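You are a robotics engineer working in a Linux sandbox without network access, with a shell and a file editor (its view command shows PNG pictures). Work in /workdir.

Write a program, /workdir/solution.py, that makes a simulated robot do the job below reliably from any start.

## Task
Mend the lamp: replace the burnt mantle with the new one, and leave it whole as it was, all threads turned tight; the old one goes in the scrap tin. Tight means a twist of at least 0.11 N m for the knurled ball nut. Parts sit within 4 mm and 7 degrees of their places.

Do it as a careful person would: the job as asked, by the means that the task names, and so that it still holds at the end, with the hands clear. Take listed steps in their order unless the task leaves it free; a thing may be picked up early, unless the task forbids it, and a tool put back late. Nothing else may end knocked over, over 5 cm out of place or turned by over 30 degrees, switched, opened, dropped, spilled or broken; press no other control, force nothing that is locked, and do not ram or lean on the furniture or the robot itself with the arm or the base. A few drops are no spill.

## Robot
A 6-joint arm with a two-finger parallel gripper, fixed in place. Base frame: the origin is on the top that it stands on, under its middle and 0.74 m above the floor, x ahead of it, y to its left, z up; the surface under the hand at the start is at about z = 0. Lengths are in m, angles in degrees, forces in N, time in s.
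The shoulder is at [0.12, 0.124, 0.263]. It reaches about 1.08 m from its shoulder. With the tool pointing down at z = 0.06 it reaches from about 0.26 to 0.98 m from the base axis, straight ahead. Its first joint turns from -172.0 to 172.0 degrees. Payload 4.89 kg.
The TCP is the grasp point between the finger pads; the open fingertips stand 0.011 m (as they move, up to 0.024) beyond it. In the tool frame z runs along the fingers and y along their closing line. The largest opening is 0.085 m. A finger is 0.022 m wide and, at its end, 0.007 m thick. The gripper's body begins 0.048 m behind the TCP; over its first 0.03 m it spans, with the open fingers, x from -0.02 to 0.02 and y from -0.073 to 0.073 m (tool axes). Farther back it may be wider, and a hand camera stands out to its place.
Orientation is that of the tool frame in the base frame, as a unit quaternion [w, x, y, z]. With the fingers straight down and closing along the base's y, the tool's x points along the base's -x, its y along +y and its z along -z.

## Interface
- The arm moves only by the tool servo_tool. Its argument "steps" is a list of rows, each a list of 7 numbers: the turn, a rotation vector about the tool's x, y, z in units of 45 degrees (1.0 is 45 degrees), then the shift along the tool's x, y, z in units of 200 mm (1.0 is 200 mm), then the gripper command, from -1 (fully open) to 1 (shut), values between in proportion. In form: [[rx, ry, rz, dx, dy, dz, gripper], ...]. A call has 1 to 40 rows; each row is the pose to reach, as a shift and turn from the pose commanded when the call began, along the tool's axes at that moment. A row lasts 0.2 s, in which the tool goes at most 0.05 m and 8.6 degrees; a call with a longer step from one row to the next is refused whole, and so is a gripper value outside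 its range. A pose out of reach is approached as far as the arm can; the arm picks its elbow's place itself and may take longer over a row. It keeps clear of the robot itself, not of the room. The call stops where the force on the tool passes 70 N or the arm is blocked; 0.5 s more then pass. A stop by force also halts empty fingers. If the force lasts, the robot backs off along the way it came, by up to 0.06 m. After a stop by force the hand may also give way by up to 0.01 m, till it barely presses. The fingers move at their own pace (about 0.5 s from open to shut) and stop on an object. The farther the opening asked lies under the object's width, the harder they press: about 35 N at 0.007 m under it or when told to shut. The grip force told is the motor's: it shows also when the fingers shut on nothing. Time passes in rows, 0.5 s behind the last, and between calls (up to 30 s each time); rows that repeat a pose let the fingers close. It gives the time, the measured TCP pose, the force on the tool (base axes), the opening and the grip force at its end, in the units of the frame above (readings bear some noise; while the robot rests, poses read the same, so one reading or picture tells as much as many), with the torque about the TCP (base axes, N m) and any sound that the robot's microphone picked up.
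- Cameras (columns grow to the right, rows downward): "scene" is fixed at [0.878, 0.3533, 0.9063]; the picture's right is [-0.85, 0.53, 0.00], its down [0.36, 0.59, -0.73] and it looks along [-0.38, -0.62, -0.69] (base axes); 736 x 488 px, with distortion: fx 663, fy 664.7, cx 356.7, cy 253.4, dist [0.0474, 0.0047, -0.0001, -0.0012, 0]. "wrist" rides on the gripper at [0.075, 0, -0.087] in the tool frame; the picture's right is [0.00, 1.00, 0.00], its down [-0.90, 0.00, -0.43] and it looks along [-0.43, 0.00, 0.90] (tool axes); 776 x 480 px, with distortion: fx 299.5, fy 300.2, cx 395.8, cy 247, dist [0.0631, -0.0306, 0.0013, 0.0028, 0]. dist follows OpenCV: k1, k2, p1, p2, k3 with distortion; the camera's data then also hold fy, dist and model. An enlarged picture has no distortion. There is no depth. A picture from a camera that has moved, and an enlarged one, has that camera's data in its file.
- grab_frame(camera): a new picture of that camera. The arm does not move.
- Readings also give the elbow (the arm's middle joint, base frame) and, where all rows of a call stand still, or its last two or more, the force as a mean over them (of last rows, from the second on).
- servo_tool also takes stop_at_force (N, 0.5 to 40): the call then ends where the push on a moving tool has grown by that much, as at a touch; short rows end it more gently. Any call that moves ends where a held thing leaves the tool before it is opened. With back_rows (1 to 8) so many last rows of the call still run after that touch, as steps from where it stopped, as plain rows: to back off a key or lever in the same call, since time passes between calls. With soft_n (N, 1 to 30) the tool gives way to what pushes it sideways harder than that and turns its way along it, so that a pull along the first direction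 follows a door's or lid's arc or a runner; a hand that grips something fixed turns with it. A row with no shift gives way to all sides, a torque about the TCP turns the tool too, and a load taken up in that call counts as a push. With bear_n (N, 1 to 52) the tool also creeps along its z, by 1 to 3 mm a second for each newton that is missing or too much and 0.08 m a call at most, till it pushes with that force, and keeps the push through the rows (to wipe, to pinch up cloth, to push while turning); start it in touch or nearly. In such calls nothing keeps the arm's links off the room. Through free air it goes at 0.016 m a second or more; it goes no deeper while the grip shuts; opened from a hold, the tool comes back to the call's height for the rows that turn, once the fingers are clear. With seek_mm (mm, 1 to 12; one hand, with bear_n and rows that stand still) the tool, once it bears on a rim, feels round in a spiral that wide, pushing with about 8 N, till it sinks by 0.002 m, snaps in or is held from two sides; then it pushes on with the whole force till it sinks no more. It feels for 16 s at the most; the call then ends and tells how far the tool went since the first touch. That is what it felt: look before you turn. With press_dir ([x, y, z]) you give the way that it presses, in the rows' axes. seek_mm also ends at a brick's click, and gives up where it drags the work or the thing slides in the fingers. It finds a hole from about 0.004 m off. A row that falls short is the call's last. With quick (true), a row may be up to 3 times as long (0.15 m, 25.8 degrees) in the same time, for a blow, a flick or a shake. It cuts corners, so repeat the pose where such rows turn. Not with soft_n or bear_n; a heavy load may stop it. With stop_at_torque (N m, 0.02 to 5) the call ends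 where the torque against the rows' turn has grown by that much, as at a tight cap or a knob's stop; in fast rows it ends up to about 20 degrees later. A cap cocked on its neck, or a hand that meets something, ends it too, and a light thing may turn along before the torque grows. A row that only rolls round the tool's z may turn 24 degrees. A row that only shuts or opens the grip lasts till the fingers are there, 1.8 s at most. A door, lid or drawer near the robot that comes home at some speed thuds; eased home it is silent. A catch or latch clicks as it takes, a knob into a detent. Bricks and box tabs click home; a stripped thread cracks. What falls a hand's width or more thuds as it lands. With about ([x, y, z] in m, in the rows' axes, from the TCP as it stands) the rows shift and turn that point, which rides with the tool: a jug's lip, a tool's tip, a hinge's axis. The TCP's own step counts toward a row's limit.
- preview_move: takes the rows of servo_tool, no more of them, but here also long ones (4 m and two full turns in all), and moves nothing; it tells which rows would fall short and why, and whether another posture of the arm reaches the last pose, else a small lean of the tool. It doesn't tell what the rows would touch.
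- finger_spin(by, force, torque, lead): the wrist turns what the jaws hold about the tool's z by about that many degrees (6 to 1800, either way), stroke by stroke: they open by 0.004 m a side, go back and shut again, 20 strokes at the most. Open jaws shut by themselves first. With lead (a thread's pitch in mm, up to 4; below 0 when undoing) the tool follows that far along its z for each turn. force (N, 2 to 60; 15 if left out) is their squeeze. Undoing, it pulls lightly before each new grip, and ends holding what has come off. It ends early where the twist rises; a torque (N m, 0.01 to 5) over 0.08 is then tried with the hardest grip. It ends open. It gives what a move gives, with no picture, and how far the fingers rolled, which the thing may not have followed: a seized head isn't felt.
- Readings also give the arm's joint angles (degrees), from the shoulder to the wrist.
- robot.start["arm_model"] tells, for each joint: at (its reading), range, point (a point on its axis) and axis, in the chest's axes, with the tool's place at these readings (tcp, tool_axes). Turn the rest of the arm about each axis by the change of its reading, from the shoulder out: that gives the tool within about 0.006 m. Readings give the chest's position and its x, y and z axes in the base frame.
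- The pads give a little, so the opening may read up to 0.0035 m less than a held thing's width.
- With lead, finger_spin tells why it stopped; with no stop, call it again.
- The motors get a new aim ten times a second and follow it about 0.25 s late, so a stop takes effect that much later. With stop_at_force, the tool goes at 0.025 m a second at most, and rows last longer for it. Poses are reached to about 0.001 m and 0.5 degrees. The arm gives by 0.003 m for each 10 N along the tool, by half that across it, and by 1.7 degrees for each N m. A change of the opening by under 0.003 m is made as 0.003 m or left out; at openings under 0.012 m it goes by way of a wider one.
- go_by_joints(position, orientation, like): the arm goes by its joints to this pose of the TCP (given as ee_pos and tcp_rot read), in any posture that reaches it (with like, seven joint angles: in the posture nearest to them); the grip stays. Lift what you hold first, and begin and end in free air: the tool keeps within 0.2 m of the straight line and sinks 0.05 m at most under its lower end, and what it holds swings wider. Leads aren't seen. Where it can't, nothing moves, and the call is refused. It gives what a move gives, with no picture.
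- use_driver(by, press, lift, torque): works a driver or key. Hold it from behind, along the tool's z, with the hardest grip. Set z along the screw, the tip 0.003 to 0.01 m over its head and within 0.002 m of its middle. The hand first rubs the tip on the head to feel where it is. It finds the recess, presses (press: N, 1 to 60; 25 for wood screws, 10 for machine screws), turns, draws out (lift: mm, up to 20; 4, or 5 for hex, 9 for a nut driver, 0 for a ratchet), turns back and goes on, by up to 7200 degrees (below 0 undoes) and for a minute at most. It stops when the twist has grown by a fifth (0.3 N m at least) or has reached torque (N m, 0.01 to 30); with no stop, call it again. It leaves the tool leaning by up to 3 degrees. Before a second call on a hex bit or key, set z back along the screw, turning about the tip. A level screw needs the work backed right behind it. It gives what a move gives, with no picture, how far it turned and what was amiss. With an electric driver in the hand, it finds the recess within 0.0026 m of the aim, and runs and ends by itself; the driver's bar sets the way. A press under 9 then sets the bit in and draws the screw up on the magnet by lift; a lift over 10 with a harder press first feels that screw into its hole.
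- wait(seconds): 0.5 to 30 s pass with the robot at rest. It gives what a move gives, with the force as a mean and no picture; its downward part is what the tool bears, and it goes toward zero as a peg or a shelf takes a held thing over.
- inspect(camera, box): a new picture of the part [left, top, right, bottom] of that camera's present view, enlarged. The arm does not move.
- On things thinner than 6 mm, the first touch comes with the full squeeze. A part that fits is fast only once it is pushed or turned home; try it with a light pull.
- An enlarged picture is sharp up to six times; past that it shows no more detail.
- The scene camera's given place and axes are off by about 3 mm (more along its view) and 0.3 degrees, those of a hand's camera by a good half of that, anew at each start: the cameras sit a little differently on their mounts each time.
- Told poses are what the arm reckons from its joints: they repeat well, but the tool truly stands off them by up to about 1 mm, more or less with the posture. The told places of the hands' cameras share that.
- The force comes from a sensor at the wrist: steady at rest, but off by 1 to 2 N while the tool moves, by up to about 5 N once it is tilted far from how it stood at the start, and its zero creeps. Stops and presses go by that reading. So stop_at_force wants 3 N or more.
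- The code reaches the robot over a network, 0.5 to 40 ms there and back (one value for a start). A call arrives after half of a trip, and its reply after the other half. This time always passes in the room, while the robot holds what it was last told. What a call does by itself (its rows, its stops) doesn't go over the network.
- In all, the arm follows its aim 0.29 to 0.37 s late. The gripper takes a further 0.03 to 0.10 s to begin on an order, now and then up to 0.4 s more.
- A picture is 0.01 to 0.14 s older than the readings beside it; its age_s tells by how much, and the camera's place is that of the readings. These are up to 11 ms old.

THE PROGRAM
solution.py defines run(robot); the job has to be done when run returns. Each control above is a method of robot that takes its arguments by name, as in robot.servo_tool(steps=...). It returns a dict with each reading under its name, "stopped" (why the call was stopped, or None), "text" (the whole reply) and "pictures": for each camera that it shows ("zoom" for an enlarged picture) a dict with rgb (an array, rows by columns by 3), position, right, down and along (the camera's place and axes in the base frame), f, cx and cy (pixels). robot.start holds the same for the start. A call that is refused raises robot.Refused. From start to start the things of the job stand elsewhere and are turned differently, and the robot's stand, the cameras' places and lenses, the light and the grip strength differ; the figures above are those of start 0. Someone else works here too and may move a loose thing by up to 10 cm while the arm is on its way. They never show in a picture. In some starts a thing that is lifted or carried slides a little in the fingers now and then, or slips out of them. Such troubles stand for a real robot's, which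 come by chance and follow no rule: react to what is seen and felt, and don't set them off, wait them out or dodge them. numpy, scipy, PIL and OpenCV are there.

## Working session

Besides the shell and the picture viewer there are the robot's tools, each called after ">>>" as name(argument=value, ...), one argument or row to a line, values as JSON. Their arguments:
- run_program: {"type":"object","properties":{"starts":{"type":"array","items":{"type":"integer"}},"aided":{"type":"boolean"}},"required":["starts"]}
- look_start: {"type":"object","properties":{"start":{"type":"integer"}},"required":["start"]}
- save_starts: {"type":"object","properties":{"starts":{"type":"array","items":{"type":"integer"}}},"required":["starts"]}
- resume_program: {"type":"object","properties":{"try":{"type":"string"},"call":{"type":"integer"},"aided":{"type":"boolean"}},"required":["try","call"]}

Start 0 reads:
time_s: 0.0
ee_pos: [0.4748, -0.0507, 0.4572]
tcp_rot: [0.0, -0.001, 1.0, -0.001]
contact_force: [0.0, 0.0, 0.0]
torque: [0.0, 0.0, 0.0]
width: 0.0851
grip_force: 0.0
joint angles: [-25.6, -13.0, 0.0, 99.8, 86.8, 90.1, -25.7]
elbow: [-0.0227, 0.0481, 0.6769]
chest position: [0.0, -0.0, 0.2631]
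chest axes: [[1.0, 0.0, 0.0], [0.0, 1.0, 0.0], [0.0, 0.0, 1.0]]
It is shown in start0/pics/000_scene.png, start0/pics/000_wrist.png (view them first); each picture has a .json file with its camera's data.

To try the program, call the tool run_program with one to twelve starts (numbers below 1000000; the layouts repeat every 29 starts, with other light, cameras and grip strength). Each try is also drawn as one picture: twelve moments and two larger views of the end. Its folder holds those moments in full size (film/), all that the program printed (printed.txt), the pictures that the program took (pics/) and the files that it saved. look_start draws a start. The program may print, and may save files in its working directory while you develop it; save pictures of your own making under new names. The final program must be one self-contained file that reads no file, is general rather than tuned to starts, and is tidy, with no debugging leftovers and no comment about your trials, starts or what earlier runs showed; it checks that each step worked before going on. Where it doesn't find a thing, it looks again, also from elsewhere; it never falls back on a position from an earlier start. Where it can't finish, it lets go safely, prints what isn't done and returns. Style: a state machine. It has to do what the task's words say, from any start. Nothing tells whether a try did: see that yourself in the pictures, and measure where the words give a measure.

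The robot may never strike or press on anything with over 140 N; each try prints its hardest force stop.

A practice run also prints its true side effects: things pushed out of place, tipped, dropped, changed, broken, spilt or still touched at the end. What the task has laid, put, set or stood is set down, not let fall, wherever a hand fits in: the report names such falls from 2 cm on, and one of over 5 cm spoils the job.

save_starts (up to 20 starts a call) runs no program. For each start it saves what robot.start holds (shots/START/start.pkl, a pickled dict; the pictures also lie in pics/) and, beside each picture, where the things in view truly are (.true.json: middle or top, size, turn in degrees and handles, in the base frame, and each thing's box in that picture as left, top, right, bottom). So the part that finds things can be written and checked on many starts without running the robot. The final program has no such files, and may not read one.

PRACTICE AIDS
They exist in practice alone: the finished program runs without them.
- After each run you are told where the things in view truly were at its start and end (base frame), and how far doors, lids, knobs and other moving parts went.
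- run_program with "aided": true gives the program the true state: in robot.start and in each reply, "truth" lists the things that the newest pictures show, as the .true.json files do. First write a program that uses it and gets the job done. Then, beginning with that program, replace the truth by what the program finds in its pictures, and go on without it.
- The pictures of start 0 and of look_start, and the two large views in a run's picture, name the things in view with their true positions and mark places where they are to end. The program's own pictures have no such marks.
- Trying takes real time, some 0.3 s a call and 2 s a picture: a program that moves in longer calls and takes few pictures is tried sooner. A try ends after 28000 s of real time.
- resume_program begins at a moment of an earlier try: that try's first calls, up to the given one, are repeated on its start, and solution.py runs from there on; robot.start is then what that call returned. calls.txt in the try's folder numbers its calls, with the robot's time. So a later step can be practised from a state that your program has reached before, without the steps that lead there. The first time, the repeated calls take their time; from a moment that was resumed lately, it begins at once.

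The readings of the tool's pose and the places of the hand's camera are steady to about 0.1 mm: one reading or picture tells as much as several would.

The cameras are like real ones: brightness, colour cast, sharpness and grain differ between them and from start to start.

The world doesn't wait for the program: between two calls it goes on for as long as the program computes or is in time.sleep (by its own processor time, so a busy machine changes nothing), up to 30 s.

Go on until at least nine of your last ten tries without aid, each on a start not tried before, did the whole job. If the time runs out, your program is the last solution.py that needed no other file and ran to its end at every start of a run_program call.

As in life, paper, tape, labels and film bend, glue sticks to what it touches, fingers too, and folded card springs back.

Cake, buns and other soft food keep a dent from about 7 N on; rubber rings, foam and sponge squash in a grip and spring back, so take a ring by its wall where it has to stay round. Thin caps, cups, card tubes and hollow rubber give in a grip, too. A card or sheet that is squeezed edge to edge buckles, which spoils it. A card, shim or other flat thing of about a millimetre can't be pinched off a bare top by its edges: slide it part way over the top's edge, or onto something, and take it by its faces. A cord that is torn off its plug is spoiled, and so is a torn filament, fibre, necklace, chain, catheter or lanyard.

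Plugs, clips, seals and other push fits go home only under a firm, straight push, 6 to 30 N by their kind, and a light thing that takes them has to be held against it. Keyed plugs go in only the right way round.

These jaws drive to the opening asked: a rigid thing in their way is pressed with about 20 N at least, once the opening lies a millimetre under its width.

```bash
cd /workdir; ls -laR . | head -50; cat start0/pics/*.json; nproc; free -g; python3 -c "import cv2, numpy, scipy; print(cv2.__version__, numpy.__version__, scipy.__version__)"
```

```text
.:
total 16
drwxr-xr-x  4 agent agent 4096 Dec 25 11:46 .
drwxr-xr-x 22 root  root  4096 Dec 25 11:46 ..
drwxr-xr-x  2 agent agent 4096 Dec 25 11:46 pics
drwxr-xr-x  3 agent agent 4096 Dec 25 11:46 start0

./pics:
total 8
drwxr-xr-x 2 agent agent 4096 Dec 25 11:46 .
drwxr-xr-x 4 agent agent 4096 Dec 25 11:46 ..

./start0:
total 12
drwxr-xr-x 3 agent agent 4096 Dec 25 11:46 .
drwxr-xr-x 4 agent agent 4096 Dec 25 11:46 ..
drwxr-xr-x 2 agent agent 4096 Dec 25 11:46 pics

./start0/pics:
total 1056
drwxr-xr-x 2 agent agent   4096 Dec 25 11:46 .
drwxr-xr-x 3 agent agent   4096 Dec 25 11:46 ..
-rw-r--r-- 1 agent agent    276 Jan  1  1970 000_scene.json
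-rw-r--r-- 1 agent agent 520651 Jan  1  1970 000_scene.png
-rw-r--r-- 1 agent agent    275 Jan  1  1970 000_wrist.json
-rw-r--r-- 1 agent agent 536810 Jan  1  1970 000_wrist.png
{"position": [0.878, 0.3533, 0.9063], "right": [-0.8507, 0.5256, 0.0], "down": [0.3619, 0.5858, -0.7252], "along": [-0.3812, -0.6169, -0.6885], "f": 663.0, "cx": 356.7, "cy": 253.4, "fy": 664.7, "dist": [0.0474, 0.0047, -0.0001, -0.0012, 0], "model": "radial", "age_s": 0.104}{"position": [0.3995, -0.0512, 0.5447], "right": [-0.0022, 1.0, -0.0024], "down": [0.9021, 0.003, 0.4315], "along": [0.4315, -0.0012, -0.9021], "f": 299.5, "cx": 395.8, "cy": 247.0, "fy": 300.2, "dist": [0.0631, -0.0306, 0.0013, 0.0028, 0], "model": "radial", "age_s": 0.036}2
               total        used        free      shared  buff/cache   available
Mem:               3           0           3           0           0           3
Swap:              0           0           0
4.12.0 2.3.5 1.16.1
```

View /workdir/start0/pics/000_scene.png

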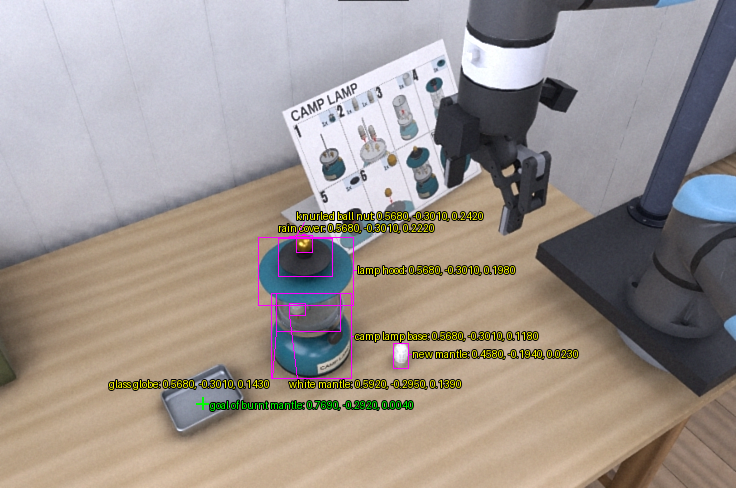

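View /workdir/start0/pics/000_wrist.png

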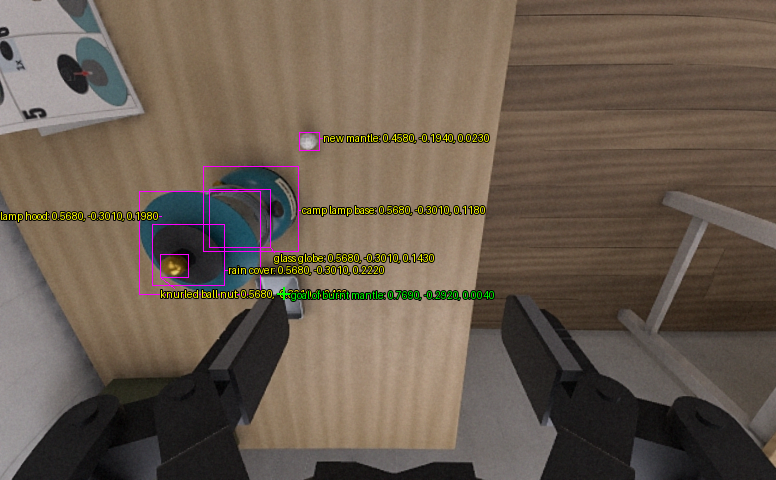

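>>> save_starts(
  starts=[0,1,2,3,4,5,6,7,8,9,10,11,12,13,14,15,16,17,18,19],
)

```text
shots/0: start.pkl, pics/000_scene.true.json, pics/000_wrist.true.json
shots/1: start.pkl, pics/000_scene.true.json, pics/000_wrist.true.json
shots/2: start.pkl, pics/000_scene.true.json, pics/000_wrist.true.json
shots/3: start.pkl, pics/000_scene.true.json, pics/000_wrist.true.json
shots/4: start.pkl, pics/000_scene.true.json, pics/000_wrist.true.json
shots/5: start.pkl, pics/000_scene.true.json, pics/000_wrist.true.json
shots/6: start.pkl, pics/000_scene.true.json, pics/000_wrist.true.json
shots/7: start.pkl, pics/000_scene.true.json, pics/000_wrist.true.json
shots/8: start.pkl, pics/000_scene.true.json, pics/000_wrist.true.json
shots/9: start.pkl, pics/000_scene.true.json, pics/000_wrist.true.json
shots/10: start.pkl, pics/000_scene.true.json, pics/000_wrist.true.json
shots/11: start.pkl, pics/000_scene.true.json, pics/000_wrist.true.json
shots/12: start.pkl, pics/000_scene.true.json, pics/000_wrist.true.json
shots/13: start.pkl, pics/000_scene.true.json, pics/000_wrist.true.json
shots/14: start.pkl, pics/000_scene.true.json, pics/000_wrist.true.json
shots/15: start.pkl, pics/000_scene.true.json, pics/000_wrist.true.json
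shots/16: start.pkl, pics/000_scene.true.json, pics/000_wrist.true.json
shots/17: start.pkl, pics/000_scene.true.json, pics/000_wrist.true.json
shots/18: start.pkl, pics/000_scene.true.json, pics/000_wrist.true.json
shots/19: start.pkl, pics/000_scene.true.json, pics/000_wrist.true.json
```

```bash
cd /workdir; ls -R shots/0; cat shots/0/pics/000_scene.true.json; echo; python3 -c "
import pickle
d=pickle.load(open('shots/0/start.pkl','rb'))
for k,v in d.items():
    if k=='pictures':
        for c,p in v.items(): print(c,{a:(b.shape if hasattr(b,'shape') and b.ndim>1 else b) for a,b in p.items()})
    else: print(k,repr(v))
"
```

```text
shots/0:
pics
start.pkl

shots/0/pics:
000_scene.json
000_scene.png
000_scene.true.json
000_wrist.json
000_wrist.png
000_wrist.true.json
{"time_s": 0.0, "things": [{"name": "camp lamp base", "centre": [0.568, -0.301, 0.118], "size": [0.132, 0.132, 0.236], "yaw": -167.0, "tilt": 0, "foot_top_z": [0.0, 0.236], "box": [271, 293, 351, 378]}, {"name": "white mantle", "centre": [0.592, -0.295, 0.139], "size": [0.023, 0.023, 0.045], "yaw": -167.0, "tilt": 0, "foot_top_z": [0.116, 0.161], "box": [289, 303, 305, 315]}, {"name": "new mantle", "centre": [0.458, -0.194, 0.023], "size": [0.023, 0.023, 0.045], "yaw": 85.0, "tilt": 0, "foot_top_z": [0.0, 0.045], "box": [393, 343, 408, 368]}, {"name": "glass globe", "centre": [0.568, -0.301, 0.143], "size": [0.102, 0.102, 0.09], "yaw": -167.0, "tilt": 0, "foot_top_z": [0.098, 0.188], "box": [276, 293, 340, 331]}, {"name": "lamp hood", "centre": [0.568, -0.301, 0.198], "size": [0.144, 0.144, 0.033], "yaw": -167.0, "tilt": 0, "foot_top_z": [0.181, 0.214], "box": [258, 237, 353, 305]}, {"name": "rain cover", "centre": [0.568, -0.301, 0.222], "size": [0.08, 0.076, 0.016], "yaw": -167.0, "tilt": 0, "foot_top_z":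 [0.214, 0.231], "box": [278, 238, 332, 276]}, {"name": "knurled ball nut", "centre": [0.568, -0.301, 0.242], "size": [0.023, 0.023, 0.021], "yaw": -167.0, "tilt": 0, "foot_top_z": [0.231, 0.252], "box": [296, 235, 312, 252]}, {"name": "mantle scrap", "top": [0.769, -0.292, 0.004], "size": [0.104, 0.079], "yaw": -180.0}]}
stopped None
text 'time_s: 0.0\nee_pos: [0.4748, -0.0507, 0.4572]\ntcp_rot: [0.0, -0.001, 1.0, -0.001]\ncontact_force: [0.0, 0.0, 0.0]\ntorque: [0.0, 0.0, 0.0]\nwidth: 0.0851\ngrip_force: 0.0\njoint angles: [-25.6, -13.0, 0.0, 99.8, 86.8, 90.1, -25.7]\nelbow: [-0.0227, 0.0481, 0.6769]\nchest position: [0.0, -0.0, 0.2631]\nchest axes: [[1.0, 0.0, 0.0], [0.0, 1.0, 0.0], [0.0, 0.0, 1.0]]'
time_s 0.0
ee_pos [0.4748, -0.0507, 0.4572]
tcp_rot [0.0, -0.001, 1.0, -0.001]
contact_force [0.0, 0.0, 0.0]
torque [0.0, 0.0, 0.0]
width 0.0851
grip_force 0.0
joint angles [-25.6, -13.0, 0.0, 99.8, 86.8, 90.1, -25.7]
elbow [-0.0227, 0.0481, 0.6769]
chest position [0.0, -0.0, 0.2631]
chest axes [[1.0, 0.0, 0.0], [0.0, 1.0, 0.0], [0.0, 0.0, 1.0]]
scene {'position': array([0.878 , 0.3533, 0.9063]), 'right': array([-0.8507,  0.5256,  0.    ]), 'down': array([ 0.3619,  0.5858, -0.7252]), 'along': array([-0.3812, -0.6169, -0.6885]), 'f': 663.0, 'cx': 356.7, 'cy': 253.4, 'fy': 664.7, 'dist': array([ 0.0474,  0.0047, -0.0001, -0.0012,  0.    ]), 'model': 'radial', 'age_s': 0.104, 'rgb': (488, 736, 3)}
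wrist {'position': array([ 0.3995, -0.0512,  0.5447]), 'right': array([-0.0022,  1.    , -0.0024]), 'down': array([0.9021, 0.003 , 0.4315]), 'along': array([ 0.4315, -0.0012, -0.9021]), 'f': 299.5, 'cx': 395.8, 'cy': 247.0, 'fy': 300.2, 'dist': array([ 0.0631, -0.0306,  0.0013,  0.0028,  0.    ]), 'model': 'radial', 'age_s': 0.036, 'rgb': (480, 776, 3)}
arm_model {'at': [-25.65, -13.02, 0.0, 99.8, 86.84, 90.06, -25.74], 'range': [[-170.0, 170.0], [-95.0, 112.0], [0.0, 0.0], [2.0, 164.0], [-66.0, 273.0], [-170.0, 170.0], [-175.0, 175.0]], 'point': [[0.06, 0.0, 0.0], [0.1197, 0.1244, 0.0], [0.1197, 0.1244, 0.0], [-0.0233, 0.0478, 0.4141], [0.3295, -0.1216, 0.4361], [0.3845, -0.0071, 0.4361], [0.4747, -0.0506, 0.3362]], 'axis': [[0.0, 0.0, 1.0], [0.4328, 0.9015, 0.0], [0.0, 0.0, 0.0], [0.4328, 0.9015, 0.0], [-0.4328, -0.9015, 0.0], [-0.9015, 0.4328, -0.001], [0.0005, -0.0013, -1.0]], 'slides': [False, False, False, False, False, False, False], 'tcp': [0.4748, -0.0507, 0.1942], 'tool_axes': [[-1.0, -0.0017, -0.0005], [-0.0017, 1.0, -0.0013], [0.0005, -0.0013, -1.0]]}
```

```bash
cd /workdir; python3 -c "
from PIL import Image
for cam in ['scene','wrist']:
  for part in range(2):
    ims=[Image.open(f'shots/{i}/pics/000_{cam}.png') for i in range(part*9,part*9+9)]
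    W=max(i.size[0] for i in ims);H=max(i.size[1] for i in ims)
    o=Image.new('RGB',(W*3,H*3))
    for k,i in enumerate(ims): o.paste(i,((k%3)*W,(k//3)*H))
    o.save(f'/tmp/m_{cam}{part}.png')
    print([i.size for i in ims])
"
```

```text
[(736, 488), (736, 488), (736, 488), (736, 488), (736, 488), (736, 488), (736, 488), (736, 488), (736, 488)]
[(736, 488), (736, 488), (736, 488), (736, 488), (736, 488), (736, 488), (736, 488), (736, 488), (736, 488)]
[(776, 480), (776, 480), (776, 480), (776, 480), (776, 480), (776, 480), (776, 480), (776, 480), (776, 480)]
[(776, 480), (776, 480), (776, 480), (776, 480), (776, 480), (776, 480), (776, 480), (776, 480), (776, 480)]
```

View /tmp/m_scene0.png

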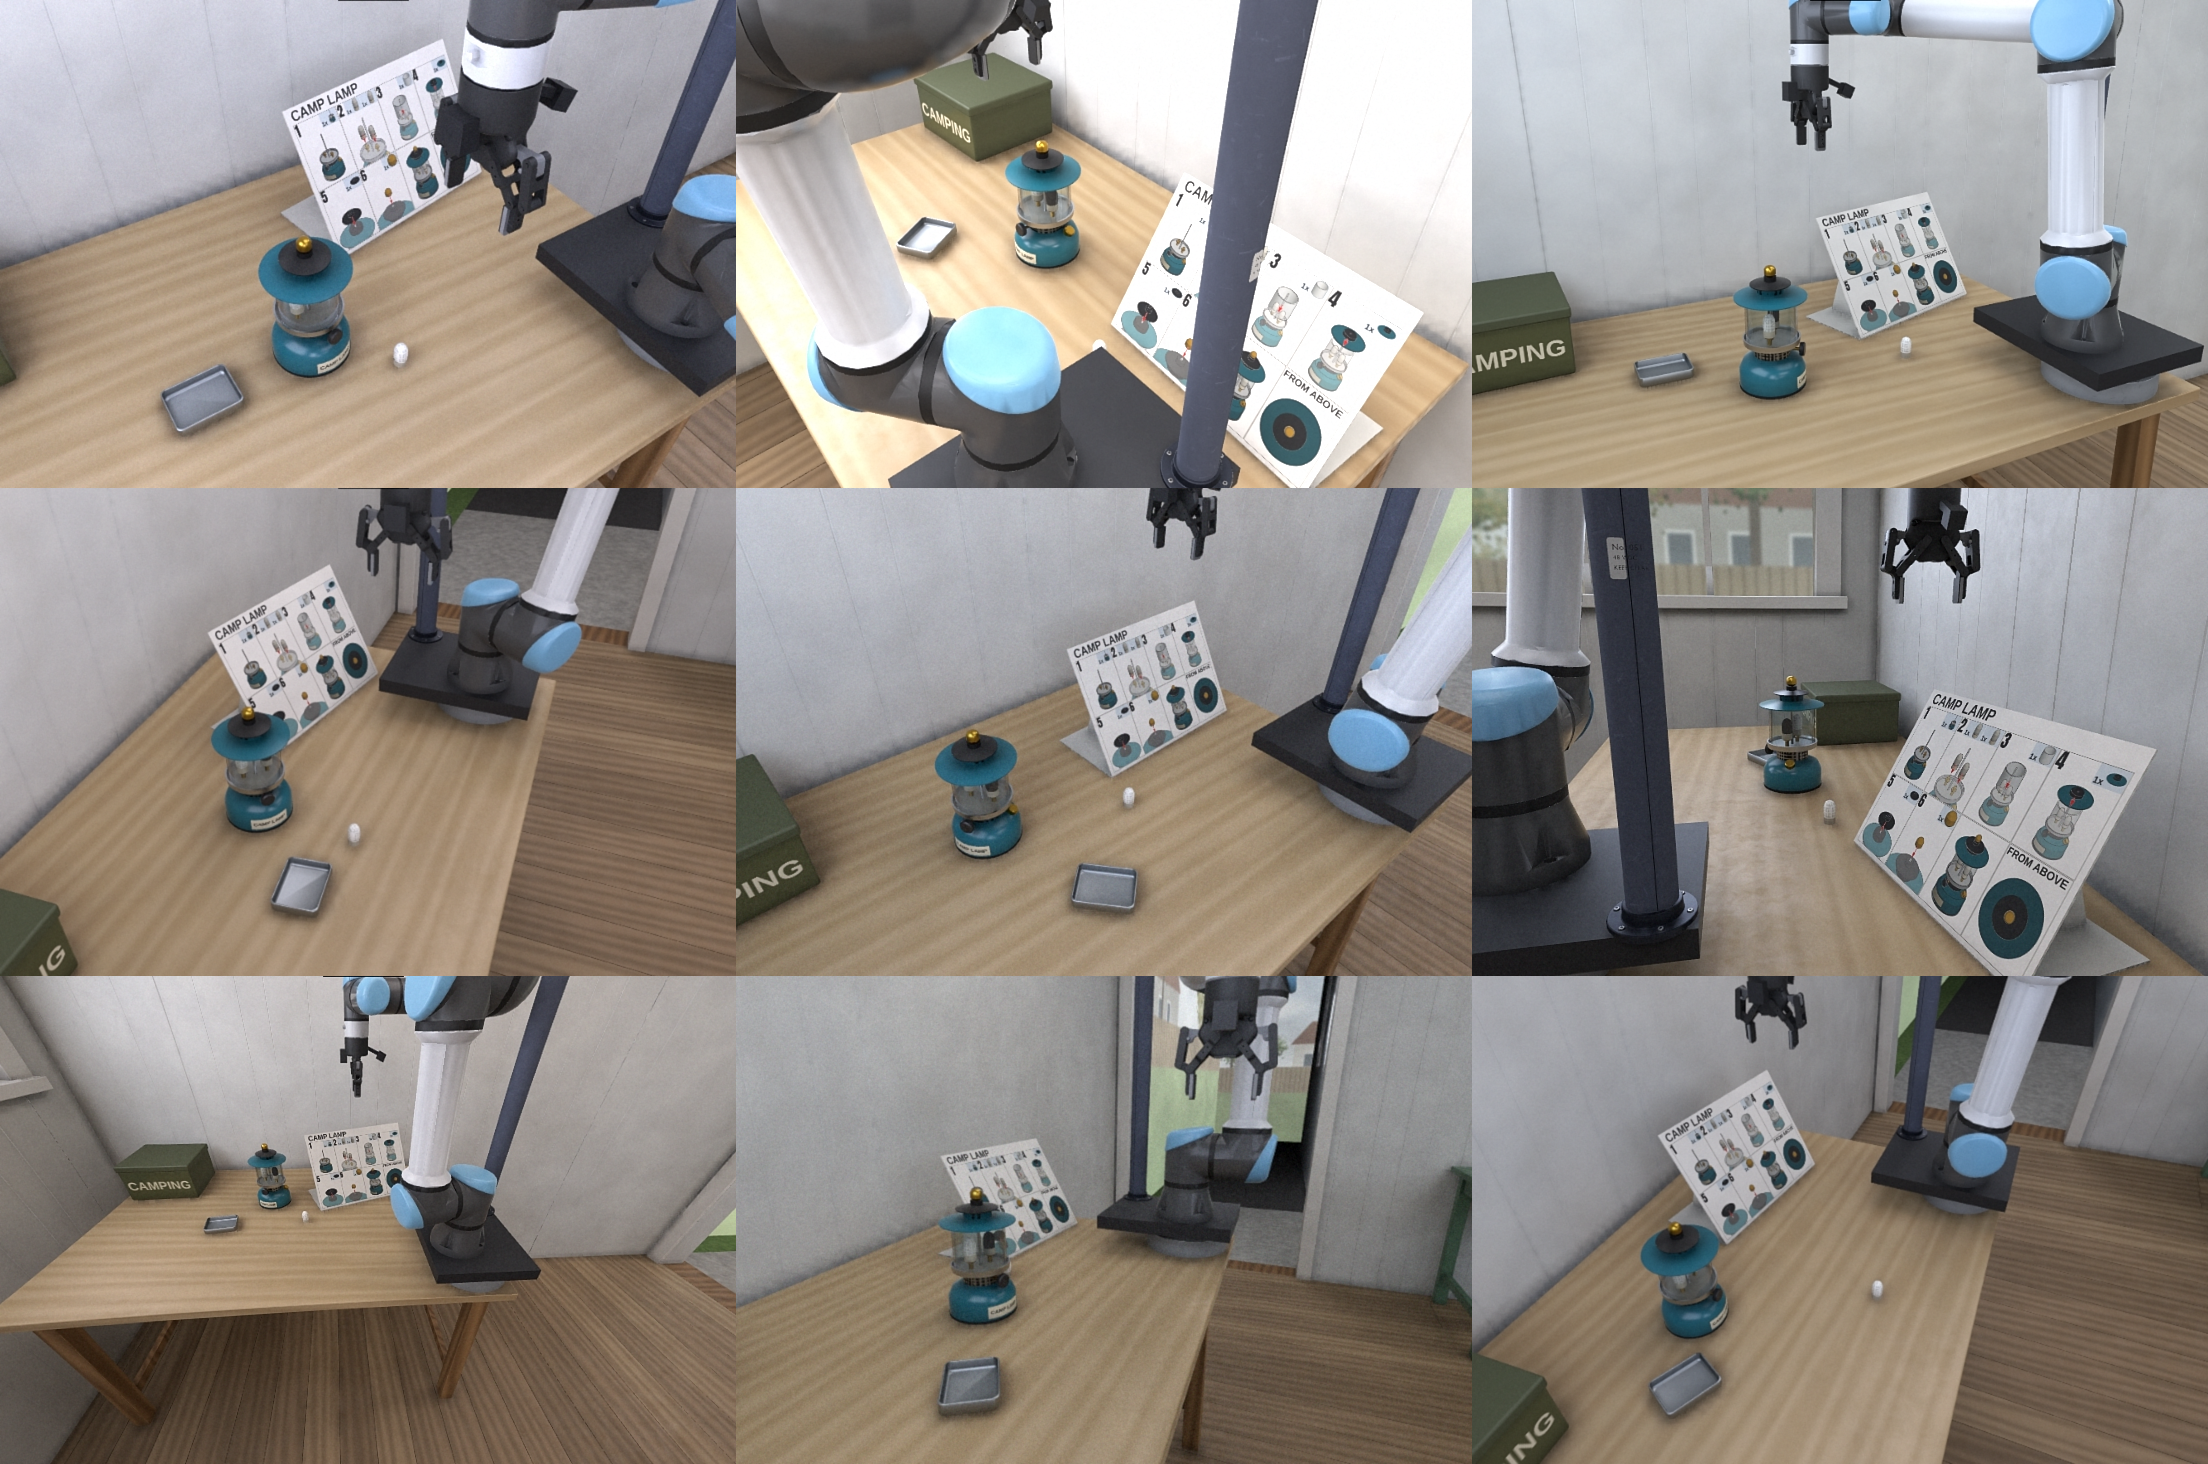

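View /tmp/m_wrist0.png

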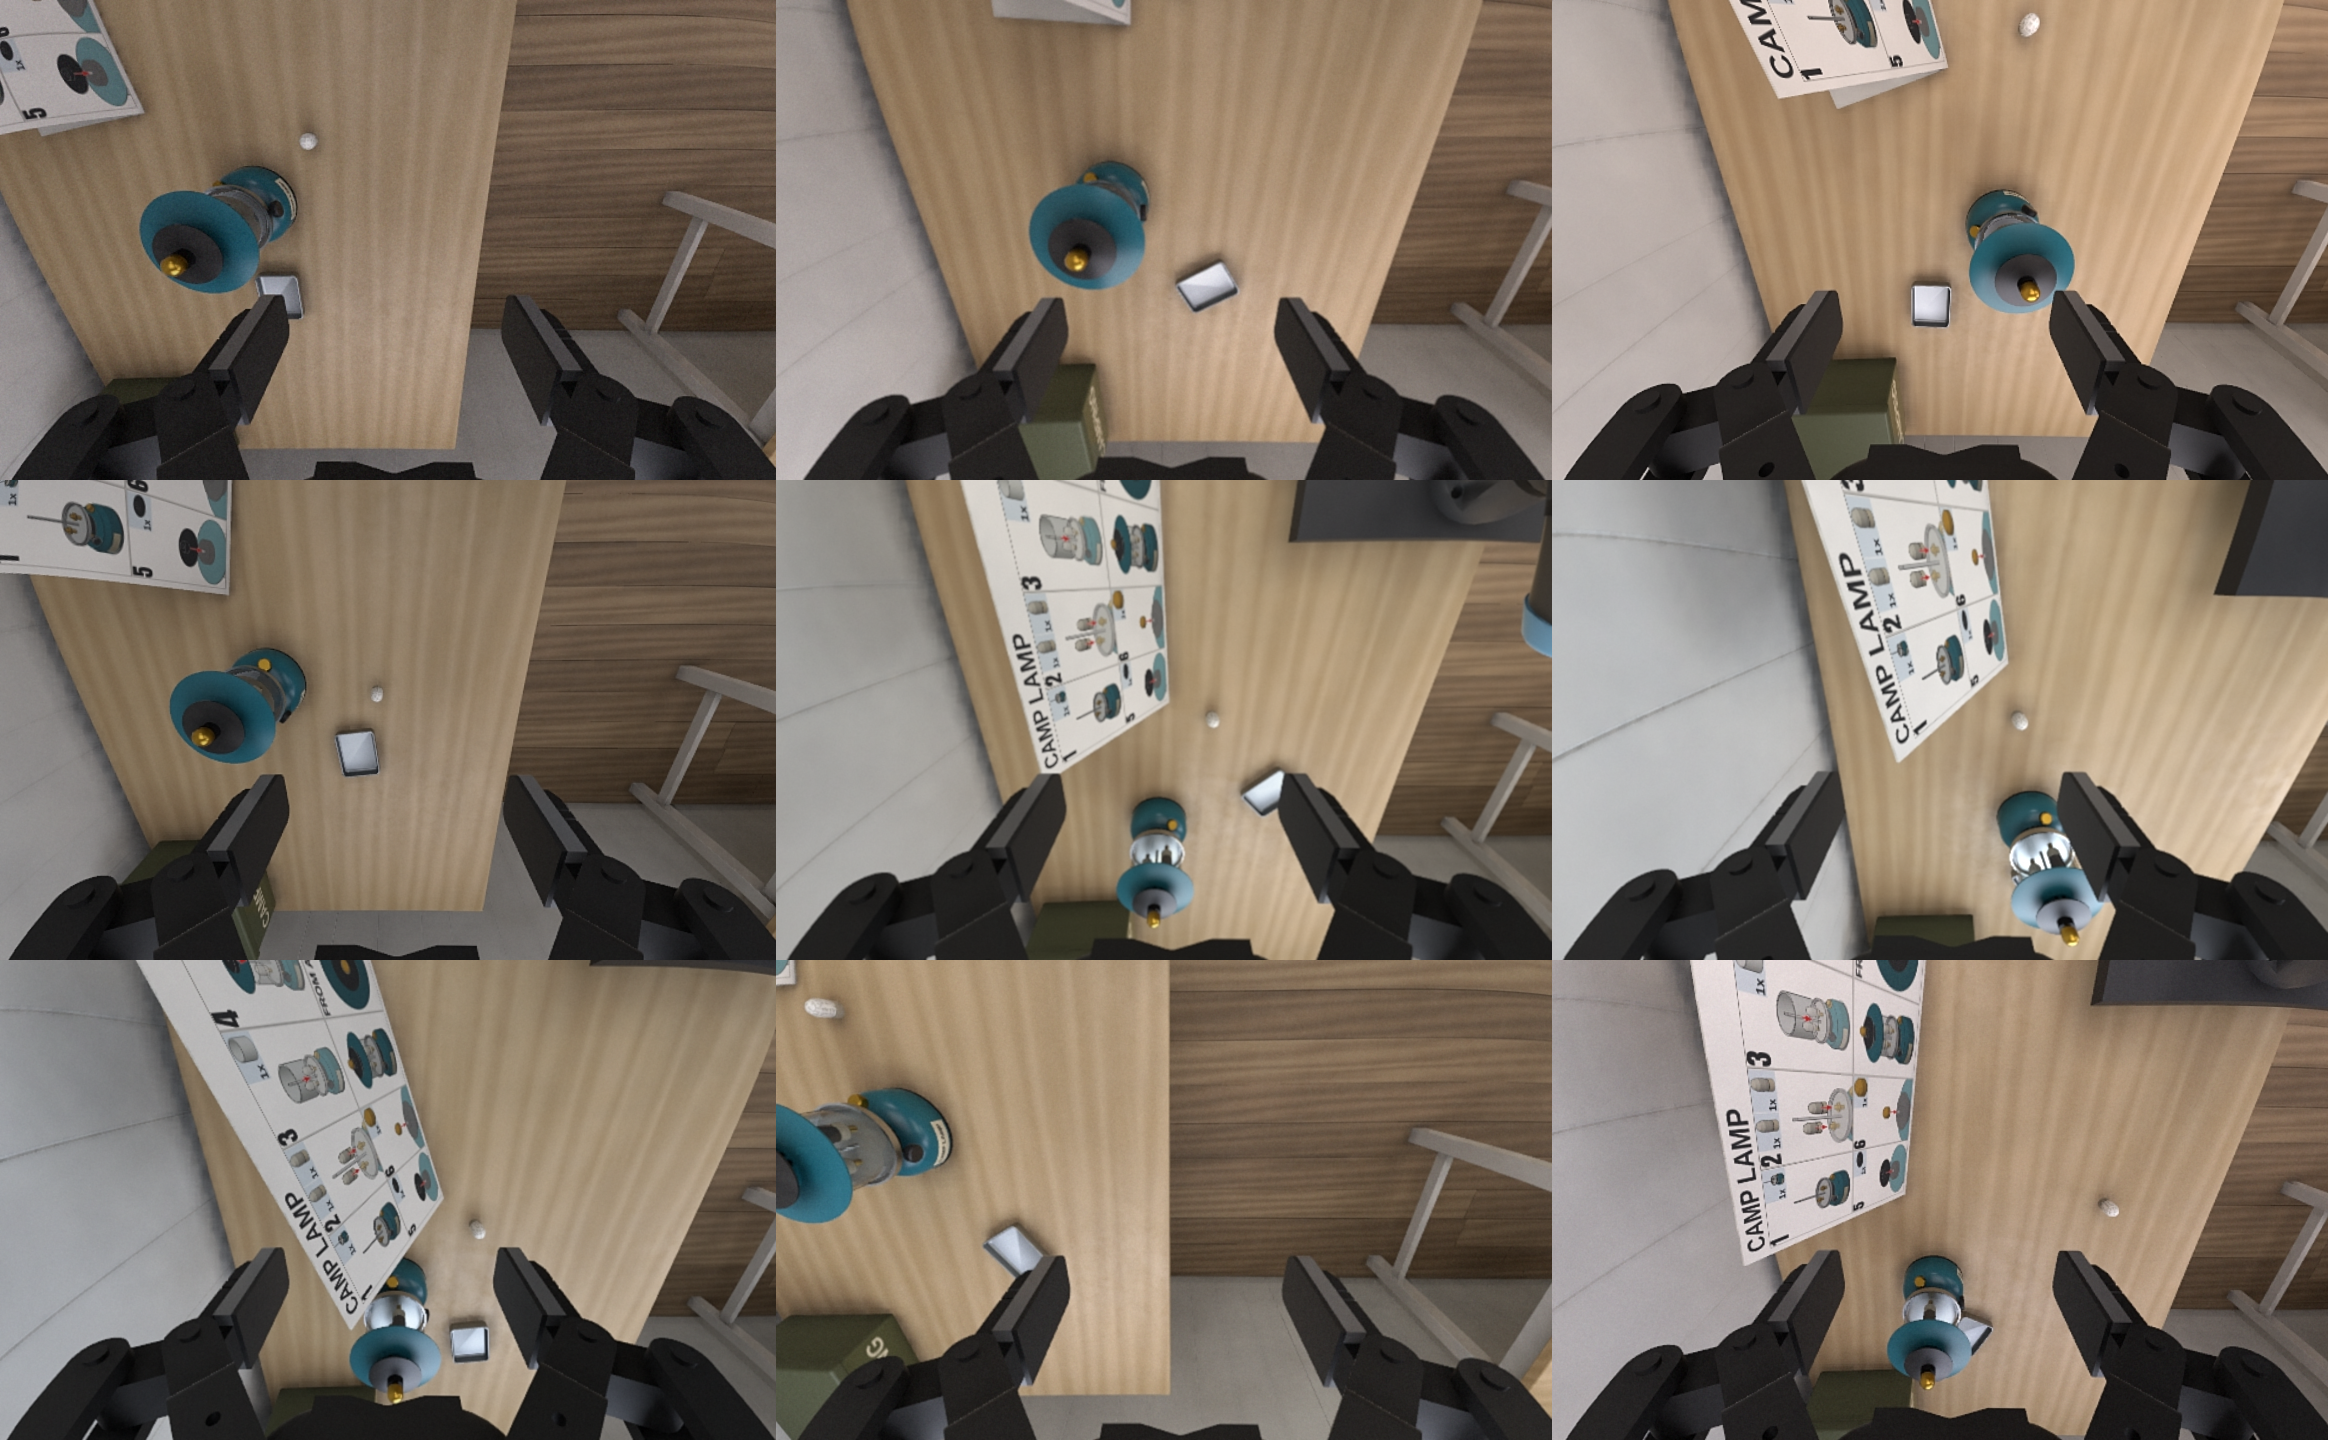

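```bash
cd /workdir; python3 -c "
import json,pickle
for i in range(20):
    d=pickle.load(open(f'shots/{i}/start.pkl','rb'))
    T={}
    for c in ['scene','wrist']:
        for t in json.load(open(f'shots/{i}/pics/000_{c}.true.json'))['things']: T[t['name']]=t
    print(i,d['ee_pos'],d['tcp_rot'],d['pictures']['scene']['position'], d['chest position'])
    for n,t in T.items(): print('    ',n,t.get('centre',t.get('top')),t['size'],t['yaw'],t.get('foot_top_z'))
" | head -120
```

```text
0 [0.4748, -0.0507, 0.4572] [0.0, -0.001, 1.0, -0.001] [0.878  0.3533 0.9063] [0.0, -0.0, 0.2631]
     camp lamp base [0.568, -0.301, 0.118] [0.132, 0.132, 0.236] -167.0 [0.0, 0.236]
     white mantle [0.592, -0.295, 0.139] [0.023, 0.023, 0.045] -167.0 [0.116, 0.161]
     new mantle [0.458, -0.194, 0.023] [0.023, 0.023, 0.045] 85.0 [0.0, 0.045]
     glass globe [0.568, -0.301, 0.143] [0.102, 0.102, 0.09] -167.0 [0.098, 0.188]
     lamp hood [0.568, -0.301, 0.198] [0.144, 0.144, 0.033] -167.0 [0.181, 0.214]
     rain cover [0.568, -0.301, 0.222] [0.08, 0.076, 0.016] -167.0 [0.214, 0.231]
     knurled ball nut [0.568, -0.301, 0.242] [0.023, 0.023, 0.021] -167.0 [0.231, 0.252]
     mantle scrap [0.769, -0.292, 0.004] [0.104, 0.079] -180.0 None
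1 [0.425, -0.2665, 0.4466] [-0.001, 0.0, 1.0, 0.001] [-0.3532  0.2182  0.7969] [-0.0001, 0.0001, 0.2629]
     camp lamp base [0.505, -0.371, 0.118] [0.132, 0.132, 0.236] -180.0 [0.0, 0.236]
     white mantle [0.529, -0.371, 0.139] [0.023, 0.023, 0.045] -180.0 [0.116, 0.161]
     new mantle [0.2, -0.255, 0.023] [0.023, 0.023, 0.045] -68.0 [0.0, 0.045]
     glass globe [0.505, -0.371, 0.143] [0.102, 0.102, 0.09] -180.0 [0.098, 0.188]
     lamp hood [0.505, -0.371, 0.198] [0.144, 0.144, 0.033] -180.0 [0.181, 0.214]
     rain cover [0.505, -0.371, 0.222] [0.08, 0.076, 0.016] -180.0 [0.214, 0.231]
     knurled ball nut [0.505, -0.371, 0.242] [0.023, 0.023, 0.021] -180.0 [0.231, 0.252]
     burnt mantle [0.481, -0.371, 0.139] [0.023, 0.023, 0.045] -180.0 [0.116, 0.161]
     mantle scrap [0.687, -0.192, 0.004] [0.104, 0.079] -60.0 None
2 [0.472, -0.3705, 0.4652] [0.0, 0.0, 1.0, -0.001] [1.0402 0.8677 0.6532] [-0.0, 0.0, 0.2631]
     camp lamp base [0.608, -0.268, 0.118] [0.132, 0.132, 0.236] -122.0 [0.0, 0.236]
     white mantle [0.621, -0.247, 0.139] [0.023, 0.023, 0.045] -122.0 [0.116, 0.161]
     new mantle [0.3, -0.254, 0.023] [0.023, 0.023, 0.045] 53.0 [0.0, 0.045]
     glass globe [0.608, -0.268, 0.143] [0.102, 0.102, 0.09] -122.0 [0.098, 0.188]
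     lamp hood [0.608, -0.268, 0.198] [0.144, 0.144, 0.033] -122.0 [0.181, 0.214]
     rain cover [0.608, -0.268, 0.222] [0.08, 0.076, 0.016] -122.0 [0.214, 0.231]
     knurled ball nut [0.608, -0.268, 0.242] [0.023, 0.023, 0.021] -122.0 [0.231, 0.252]
     burnt mantle [0.595, -0.288, 0.139] [0.023, 0.023, 0.045] -122.0 [0.116, 0.161]
     mantle scrap [0.795, -0.406, 0.004] [0.104, 0.079] 178.0 None
3 [0.4387, -0.0896, 0.502] [0.0, 0.001, 1.0, 0.0] [1.3884 0.1843 0.9402] [-0.0, -0.0, 0.2631]
     camp lamp base [0.544, -0.336, 0.118] [0.132, 0.132, 0.236] 137.0 [0.0, 0.236]
     white mantle [0.562, -0.352, 0.139] [0.023, 0.023, 0.045] 137.0 [0.116, 0.161]
     new mantle [0.562, -0.126, 0.023] [0.023, 0.023, 0.045] -42.0 [0.0, 0.045]
     glass globe [0.544, -0.336, 0.143] [0.102, 0.102, 0.09] 137.0 [0.098, 0.188]
     lamp hood [0.544, -0.336, 0.198] [0.144, 0.144, 0.033] 137.0 [0.181, 0.214]
     rain cover [0.544, -0.336, 0.222] [0.08, 0.076, 0.016] 137.0 [0.214, 0.231]
     knurled ball nut [0.544, -0.336, 0.242] [0.023, 0.023, 0.021] 137.0 [0.231, 0.252]
     burnt mantle [0.527, -0.319, 0.139] [0.023, 0.023, 0.045] 137.0 [0.116, 0.161]
     mantle scrap [0.703, -0.172, 0.004] [0.104, 0.079] -173.0 None
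4 [0.2731, -0.3789, 0.4838] [0.0, -0.001, 1.0, 0.0] [1.0244 0.2984 0.7698] [0.0, 0.0001, 0.263]
     camp lamp base [0.717, -0.411, 0.118] [0.132, 0.132, 0.236] 121.0 [0.0, 0.236]
     white mantle [0.729, -0.432, 0.139] [0.023, 0.023, 0.045] 121.0 [0.116, 0.161]
     new mantle [0.443, -0.298, 0.023] [0.023, 0.023, 0.045] 68.0 [0.0, 0.045]
     glass globe [0.717, -0.411, 0.143] [0.102, 0.102, 0.09] 121.0 [0.098, 0.188]
     lamp hood [0.717, -0.411, 0.198] [0.144, 0.144, 0.033] 121.0 [0.181, 0.214]
     rain cover [0.717, -0.411, 0.222] [0.08, 0.076, 0.016] 121.0 [0.214, 0.231]
     knurled ball nut [0.717, -0.411, 0.242] [0.023, 0.023, 0.021] 121.0 [0.231, 0.252]
     burnt mantle [0.704, -0.391, 0.139] [0.023, 0.023, 0.045] 121.0 [0.116, 0.161]
     mantle scrap [0.629, -0.157, 0.004] [0.104, 0.079] 132.0 None
     camp lamp leaflet [0.207, -0.489, 0.133] [0.42, 0.193, 0.265] -178.0 [0.0, 0.265]
5 [0.2057, -0.5581, 0.4211] [0.0, 0.0, 1.0, 0.0] [-0.6176 -0.2557  0.4187] [0.0002, 0.0, 0.2629]
     camp lamp base [0.583, -0.388, 0.118] [0.132, 0.132, 0.236] 145.0 [0.0, 0.236]
     white mantle [0.603, -0.402, 0.139] [0.023, 0.023, 0.045] 145.0 [0.116, 0.161]
     new mantle [0.351, -0.433, 0.023] [0.023, 0.023, 0.045] -125.0 [0.0, 0.045]
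     glass globe [0.583, -0.388, 0.143] [0.102, 0.102, 0.09] 145.0 [0.098, 0.188]
     lamp hood [0.583, -0.388, 0.198] [0.144, 0.144, 0.033] 145.0 [0.181, 0.214]
     rain cover [0.583, -0.388, 0.222] [0.08, 0.076, 0.016] 145.0 [0.214, 0.231]
     knurled ball nut [0.583, -0.388, 0.242] [0.023, 0.023, 0.021] 145.0 [0.231, 0.252]
     burnt mantle [0.563, -0.375, 0.139] [0.023, 0.023, 0.045] 145.0 [0.116, 0.161]
     camp lamp leaflet [0.068, -0.597, 0.133] [0.42, 0.193, 0.265] -168.0 [0.0, 0.265]
6 [0.3254, -0.4461, 0.4294] [0.0, 0.0, 1.0, 0.0] [0.4    0.65   0.6386] [-0.0001, 0.0001, 0.2631]
     camp lamp base [0.675, -0.445, 0.118] [0.132, 0.132, 0.236] 163.0 [0.0, 0.236]
     white mantle [0.698, -0.452, 0.139] [0.023, 0.023, 0.045] 163.0 [0.116, 0.161]
     new mantle [0.534, -0.288, 0.023] [0.023, 0.023, 0.045] -76.0 [0.0, 0.045]
     glass globe [0.675, -0.445, 0.143] [0.102, 0.102, 0.09] 163.0 [0.098, 0.188]
     lamp hood [0.675, -0.445, 0.198] [0.144, 0.144, 0.033] 163.0 [0.181, 0.214]
     rain cover [0.675, -0.445, 0.222] [0.08, 0.076, 0.016] 163.0 [0.214, 0.231]
     knurled ball nut [0.675, -0.445, 0.242] [0.023, 0.023, 0.021] 163.0 [0.231, 0.252]
     burnt mantle [0.652, -0.437, 0.139] [0.023, 0.023, 0.045] 163.0 [0.116, 0.161]
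     mantle scrap [0.842, -0.271, 0.004] [0.104, 0.079] -172.0 None
     camp lamp leaflet [0.312, -0.515, 0.133] [0.42, 0.193, 0.265] -160.0 [0.0, 0.265]
7 [0.5255, 0.1261, 0.4311] [0.0, 0.0, 1.0, 0.0] [1.3282 0.2149 0.4558] [-0.0001, 0.0, 0.263]
     camp lamp base [0.557, -0.31, 0.118] [0.132, 0.132, 0.236] 164.0 [0.0, 0.236]
     white mantle [0.58, -0.317, 0.139] [0.023, 0.023, 0.045] 164.0 [0.116, 0.161]
     new mantle [0.383, -0.36, 0.023] [0.023, 0.023, 0.045] -51.0 [0.0, 0.045]
     glass globe [0.557, -0.31, 0.143] [0.102, 0.102, 0.09] 164.0 [0.098, 0.188]
     lamp hood [0.557, -0.31, 0.198] [0.144, 0.144, 0.033] 164.0 [0.181, 0.214]
     rain cover [0.557, -0.31, 0.222] [0.08, 0.076, 0.016] 164.0 [0.214, 0.231]
     knurled ball nut [0.557, -0.31, 0.242] [0.023, 0.023, 0.021] 164.0 [0.231, 0.252]
     burnt mantle [0.533, -0.304, 0.139] [0.023, 0.023, 0.045] 164.0 [0.116, 0.161]
     mantle scrap [0.793, -0.179, 0.004] [0.104, 0.079] -148.0 None
8 [0.2899, -0.4039, 0.464] [0.0, 0.0, 1.0, 0.0] [1.2196 0.0946 0.8396] [0.0001, 0.0, 0.263]
     camp lamp base [0.662, -0.435, 0.118] [0.132, 0.132, 0.236] -175.0 [0.0, 0.236]
     white mantle [0.686, -0.433, 0.139] [0.023, 0.023, 0.045] -175.0 [0.116, 0.161]
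     new mantle [0.47, -0.093, 0.023] [0.023, 0.023, 0.045] 101.0 [0.0, 0.045]
     glass globe [0.662, -0.435, 0.143] [0.102, 0.102, 0.09] -175.0 [0.098, 0.188]
     lamp hood [0.662, -0.435, 0.198] [0.144, 0.144, 0.033] -175.0 [0.181, 0.214]
     rain cover [0.662, -0.435, 0.222] [0.08, 0.076, 0.016] -175.0 [0.214, 0.231]
     knurled ball nut [0.662, -0.435, 0.242] [0.023, 0.023, 0.021] -175.0 [0.231, 0.252]
     burnt mantle [0.638, -0.437, 0.139] [0.023, 0.023, 0.045] -175.0 [0.116, 0.161]
     mantle scrap [0.82, -0.353, 0.004] [0.104, 0.079] 153.0 None
     camp lamp leaflet [0.227, -0.553, 0.133] [0.42, 0.193, 0.265] 172.0 [0.0, 0.265]
9 [0.283, -0.3679, 0.4798] [0.0, 0.0, 1.0, 0.0] [-0.2238  0.098   0.7088] [0.0001, -0.0, 0.2631]
     camp lamp base [0.587, -0.336, 0.118] [0.132, 0.132, 0.236] -100.0 [0.0, 0.236]
     white mantle [0.591, -0.312, 0.139] [0.023, 0.023, 0.045] -100.0 [0.116, 0.161]
     new mantle [0.388, -0.319, 0.023] [0.023, 0.023, 0.045] -20.0 [0.0, 0.045]
     glass globe [0.587, -0.336, 0.143] [0.102, 0.102, 0.09] -100.0 [0.098, 0.188]
     lamp hood [0.587, -0.336, 0.198] [0.144, 0.144, 0.033] -100.0 [0.181, 0.214]
     rain cover [0.587, -0.336, 0.222] [0.08, 0.076, 0.016] -100.0 [0.214, 0.231]
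     knurled ball nut [0.587, -0.336, 0.242] [0.023, 0.023, 0.021] -100.0 [0.231, 0.252]
     burnt mantle [0.583, -0.359, 0.139] [0.023, 0.023, 0.045] -100.0 [0.116, 0.161]
     mantle scrap [0.823, -0.222, 0.004] [0.104, 0.079] 151.0 None
10 [0.2923, -0.4944, 0.4519] [0.0, 0.0, 1.0, 0.0] [1.1644 0.1097 0.7519] [0.0001, -0.0001, 0.2631]
     camp lamp base [0.611, -0.265, 0.118] [0.132, 0.132, 0.236] 163.0 [0.0, 0.236]
     white mantle [0.634, -0.272, 0.139] [0.023, 0.023, 0.045] 163.0 [0.116, 0.161]
     new mantle [0.363, -0.381, 0.023] [0.023, 0.023, 0.045] -3.0 [0.0, 0.045]
     glass globe [0.611, -0.265, 0.143] [0.102, 0.102, 0.09] 163.0 [0.098, 0.188]
     lamp hood [0.611, -0.265, 0.198] [0.144, 0.144, 0.033] 163.0 [0.181, 0.214]
     rain cover [0.611, -0.265, 0.222] [0.08, 0.076, 0.016] 163.0 [0.214, 0.231]
     knurled ball nut [0.611, -0.265, 0.242] [0.023, 0.023, 0.021] 163.0 [0.231, 0.252]
     mantle scrap [0.791, -0.352, 0.004] [0.104, 0.079] 143.0 None
     camp lamp leaflet [0.226, -0.554, 0.133] [0.42, 0.193, 0.265] 168.0 [0.0, 0.265]
11 [0.4989, -0.0204, 0.4605] [0.001, 0.0, 1.0, 0.0] [1.0592 0.4297 0.7503] [-0.0001, -0.0, 0.2631]
     camp lamp base [0.56, -0.322, 0.118] [0.132, 0.132, 0.236] 116.0 [0.0, 0.236]
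     white mantle [0.57, -0.343, 0.139] [0.023, 0.023, 0.045] 116.0 [0.116, 0.161]
     new mantle [0.341, -0.15, 0.023] [0.023, 0.023, 0.045] 167.0 [0.0, 0.045]
     glass globe [0.56, -0.322, 0.143] [0.102, 0.102, 0.09] 116.0 [0.098, 0.188]
     lamp hood [0.56, -0.322, 0.198] [0.144, 0.144, 0.033] 116.0 [0.181, 0.214]
     rain cover [0.56, -0.322, 0.222] [0.08, 0.076, 0.016] 116.0 [0.214, 0.231]
     knurled ball nut [0.56, -0.322, 0.242] [0.023, 0.023, 0.021] 116.0 [0.231, 0.252]
```

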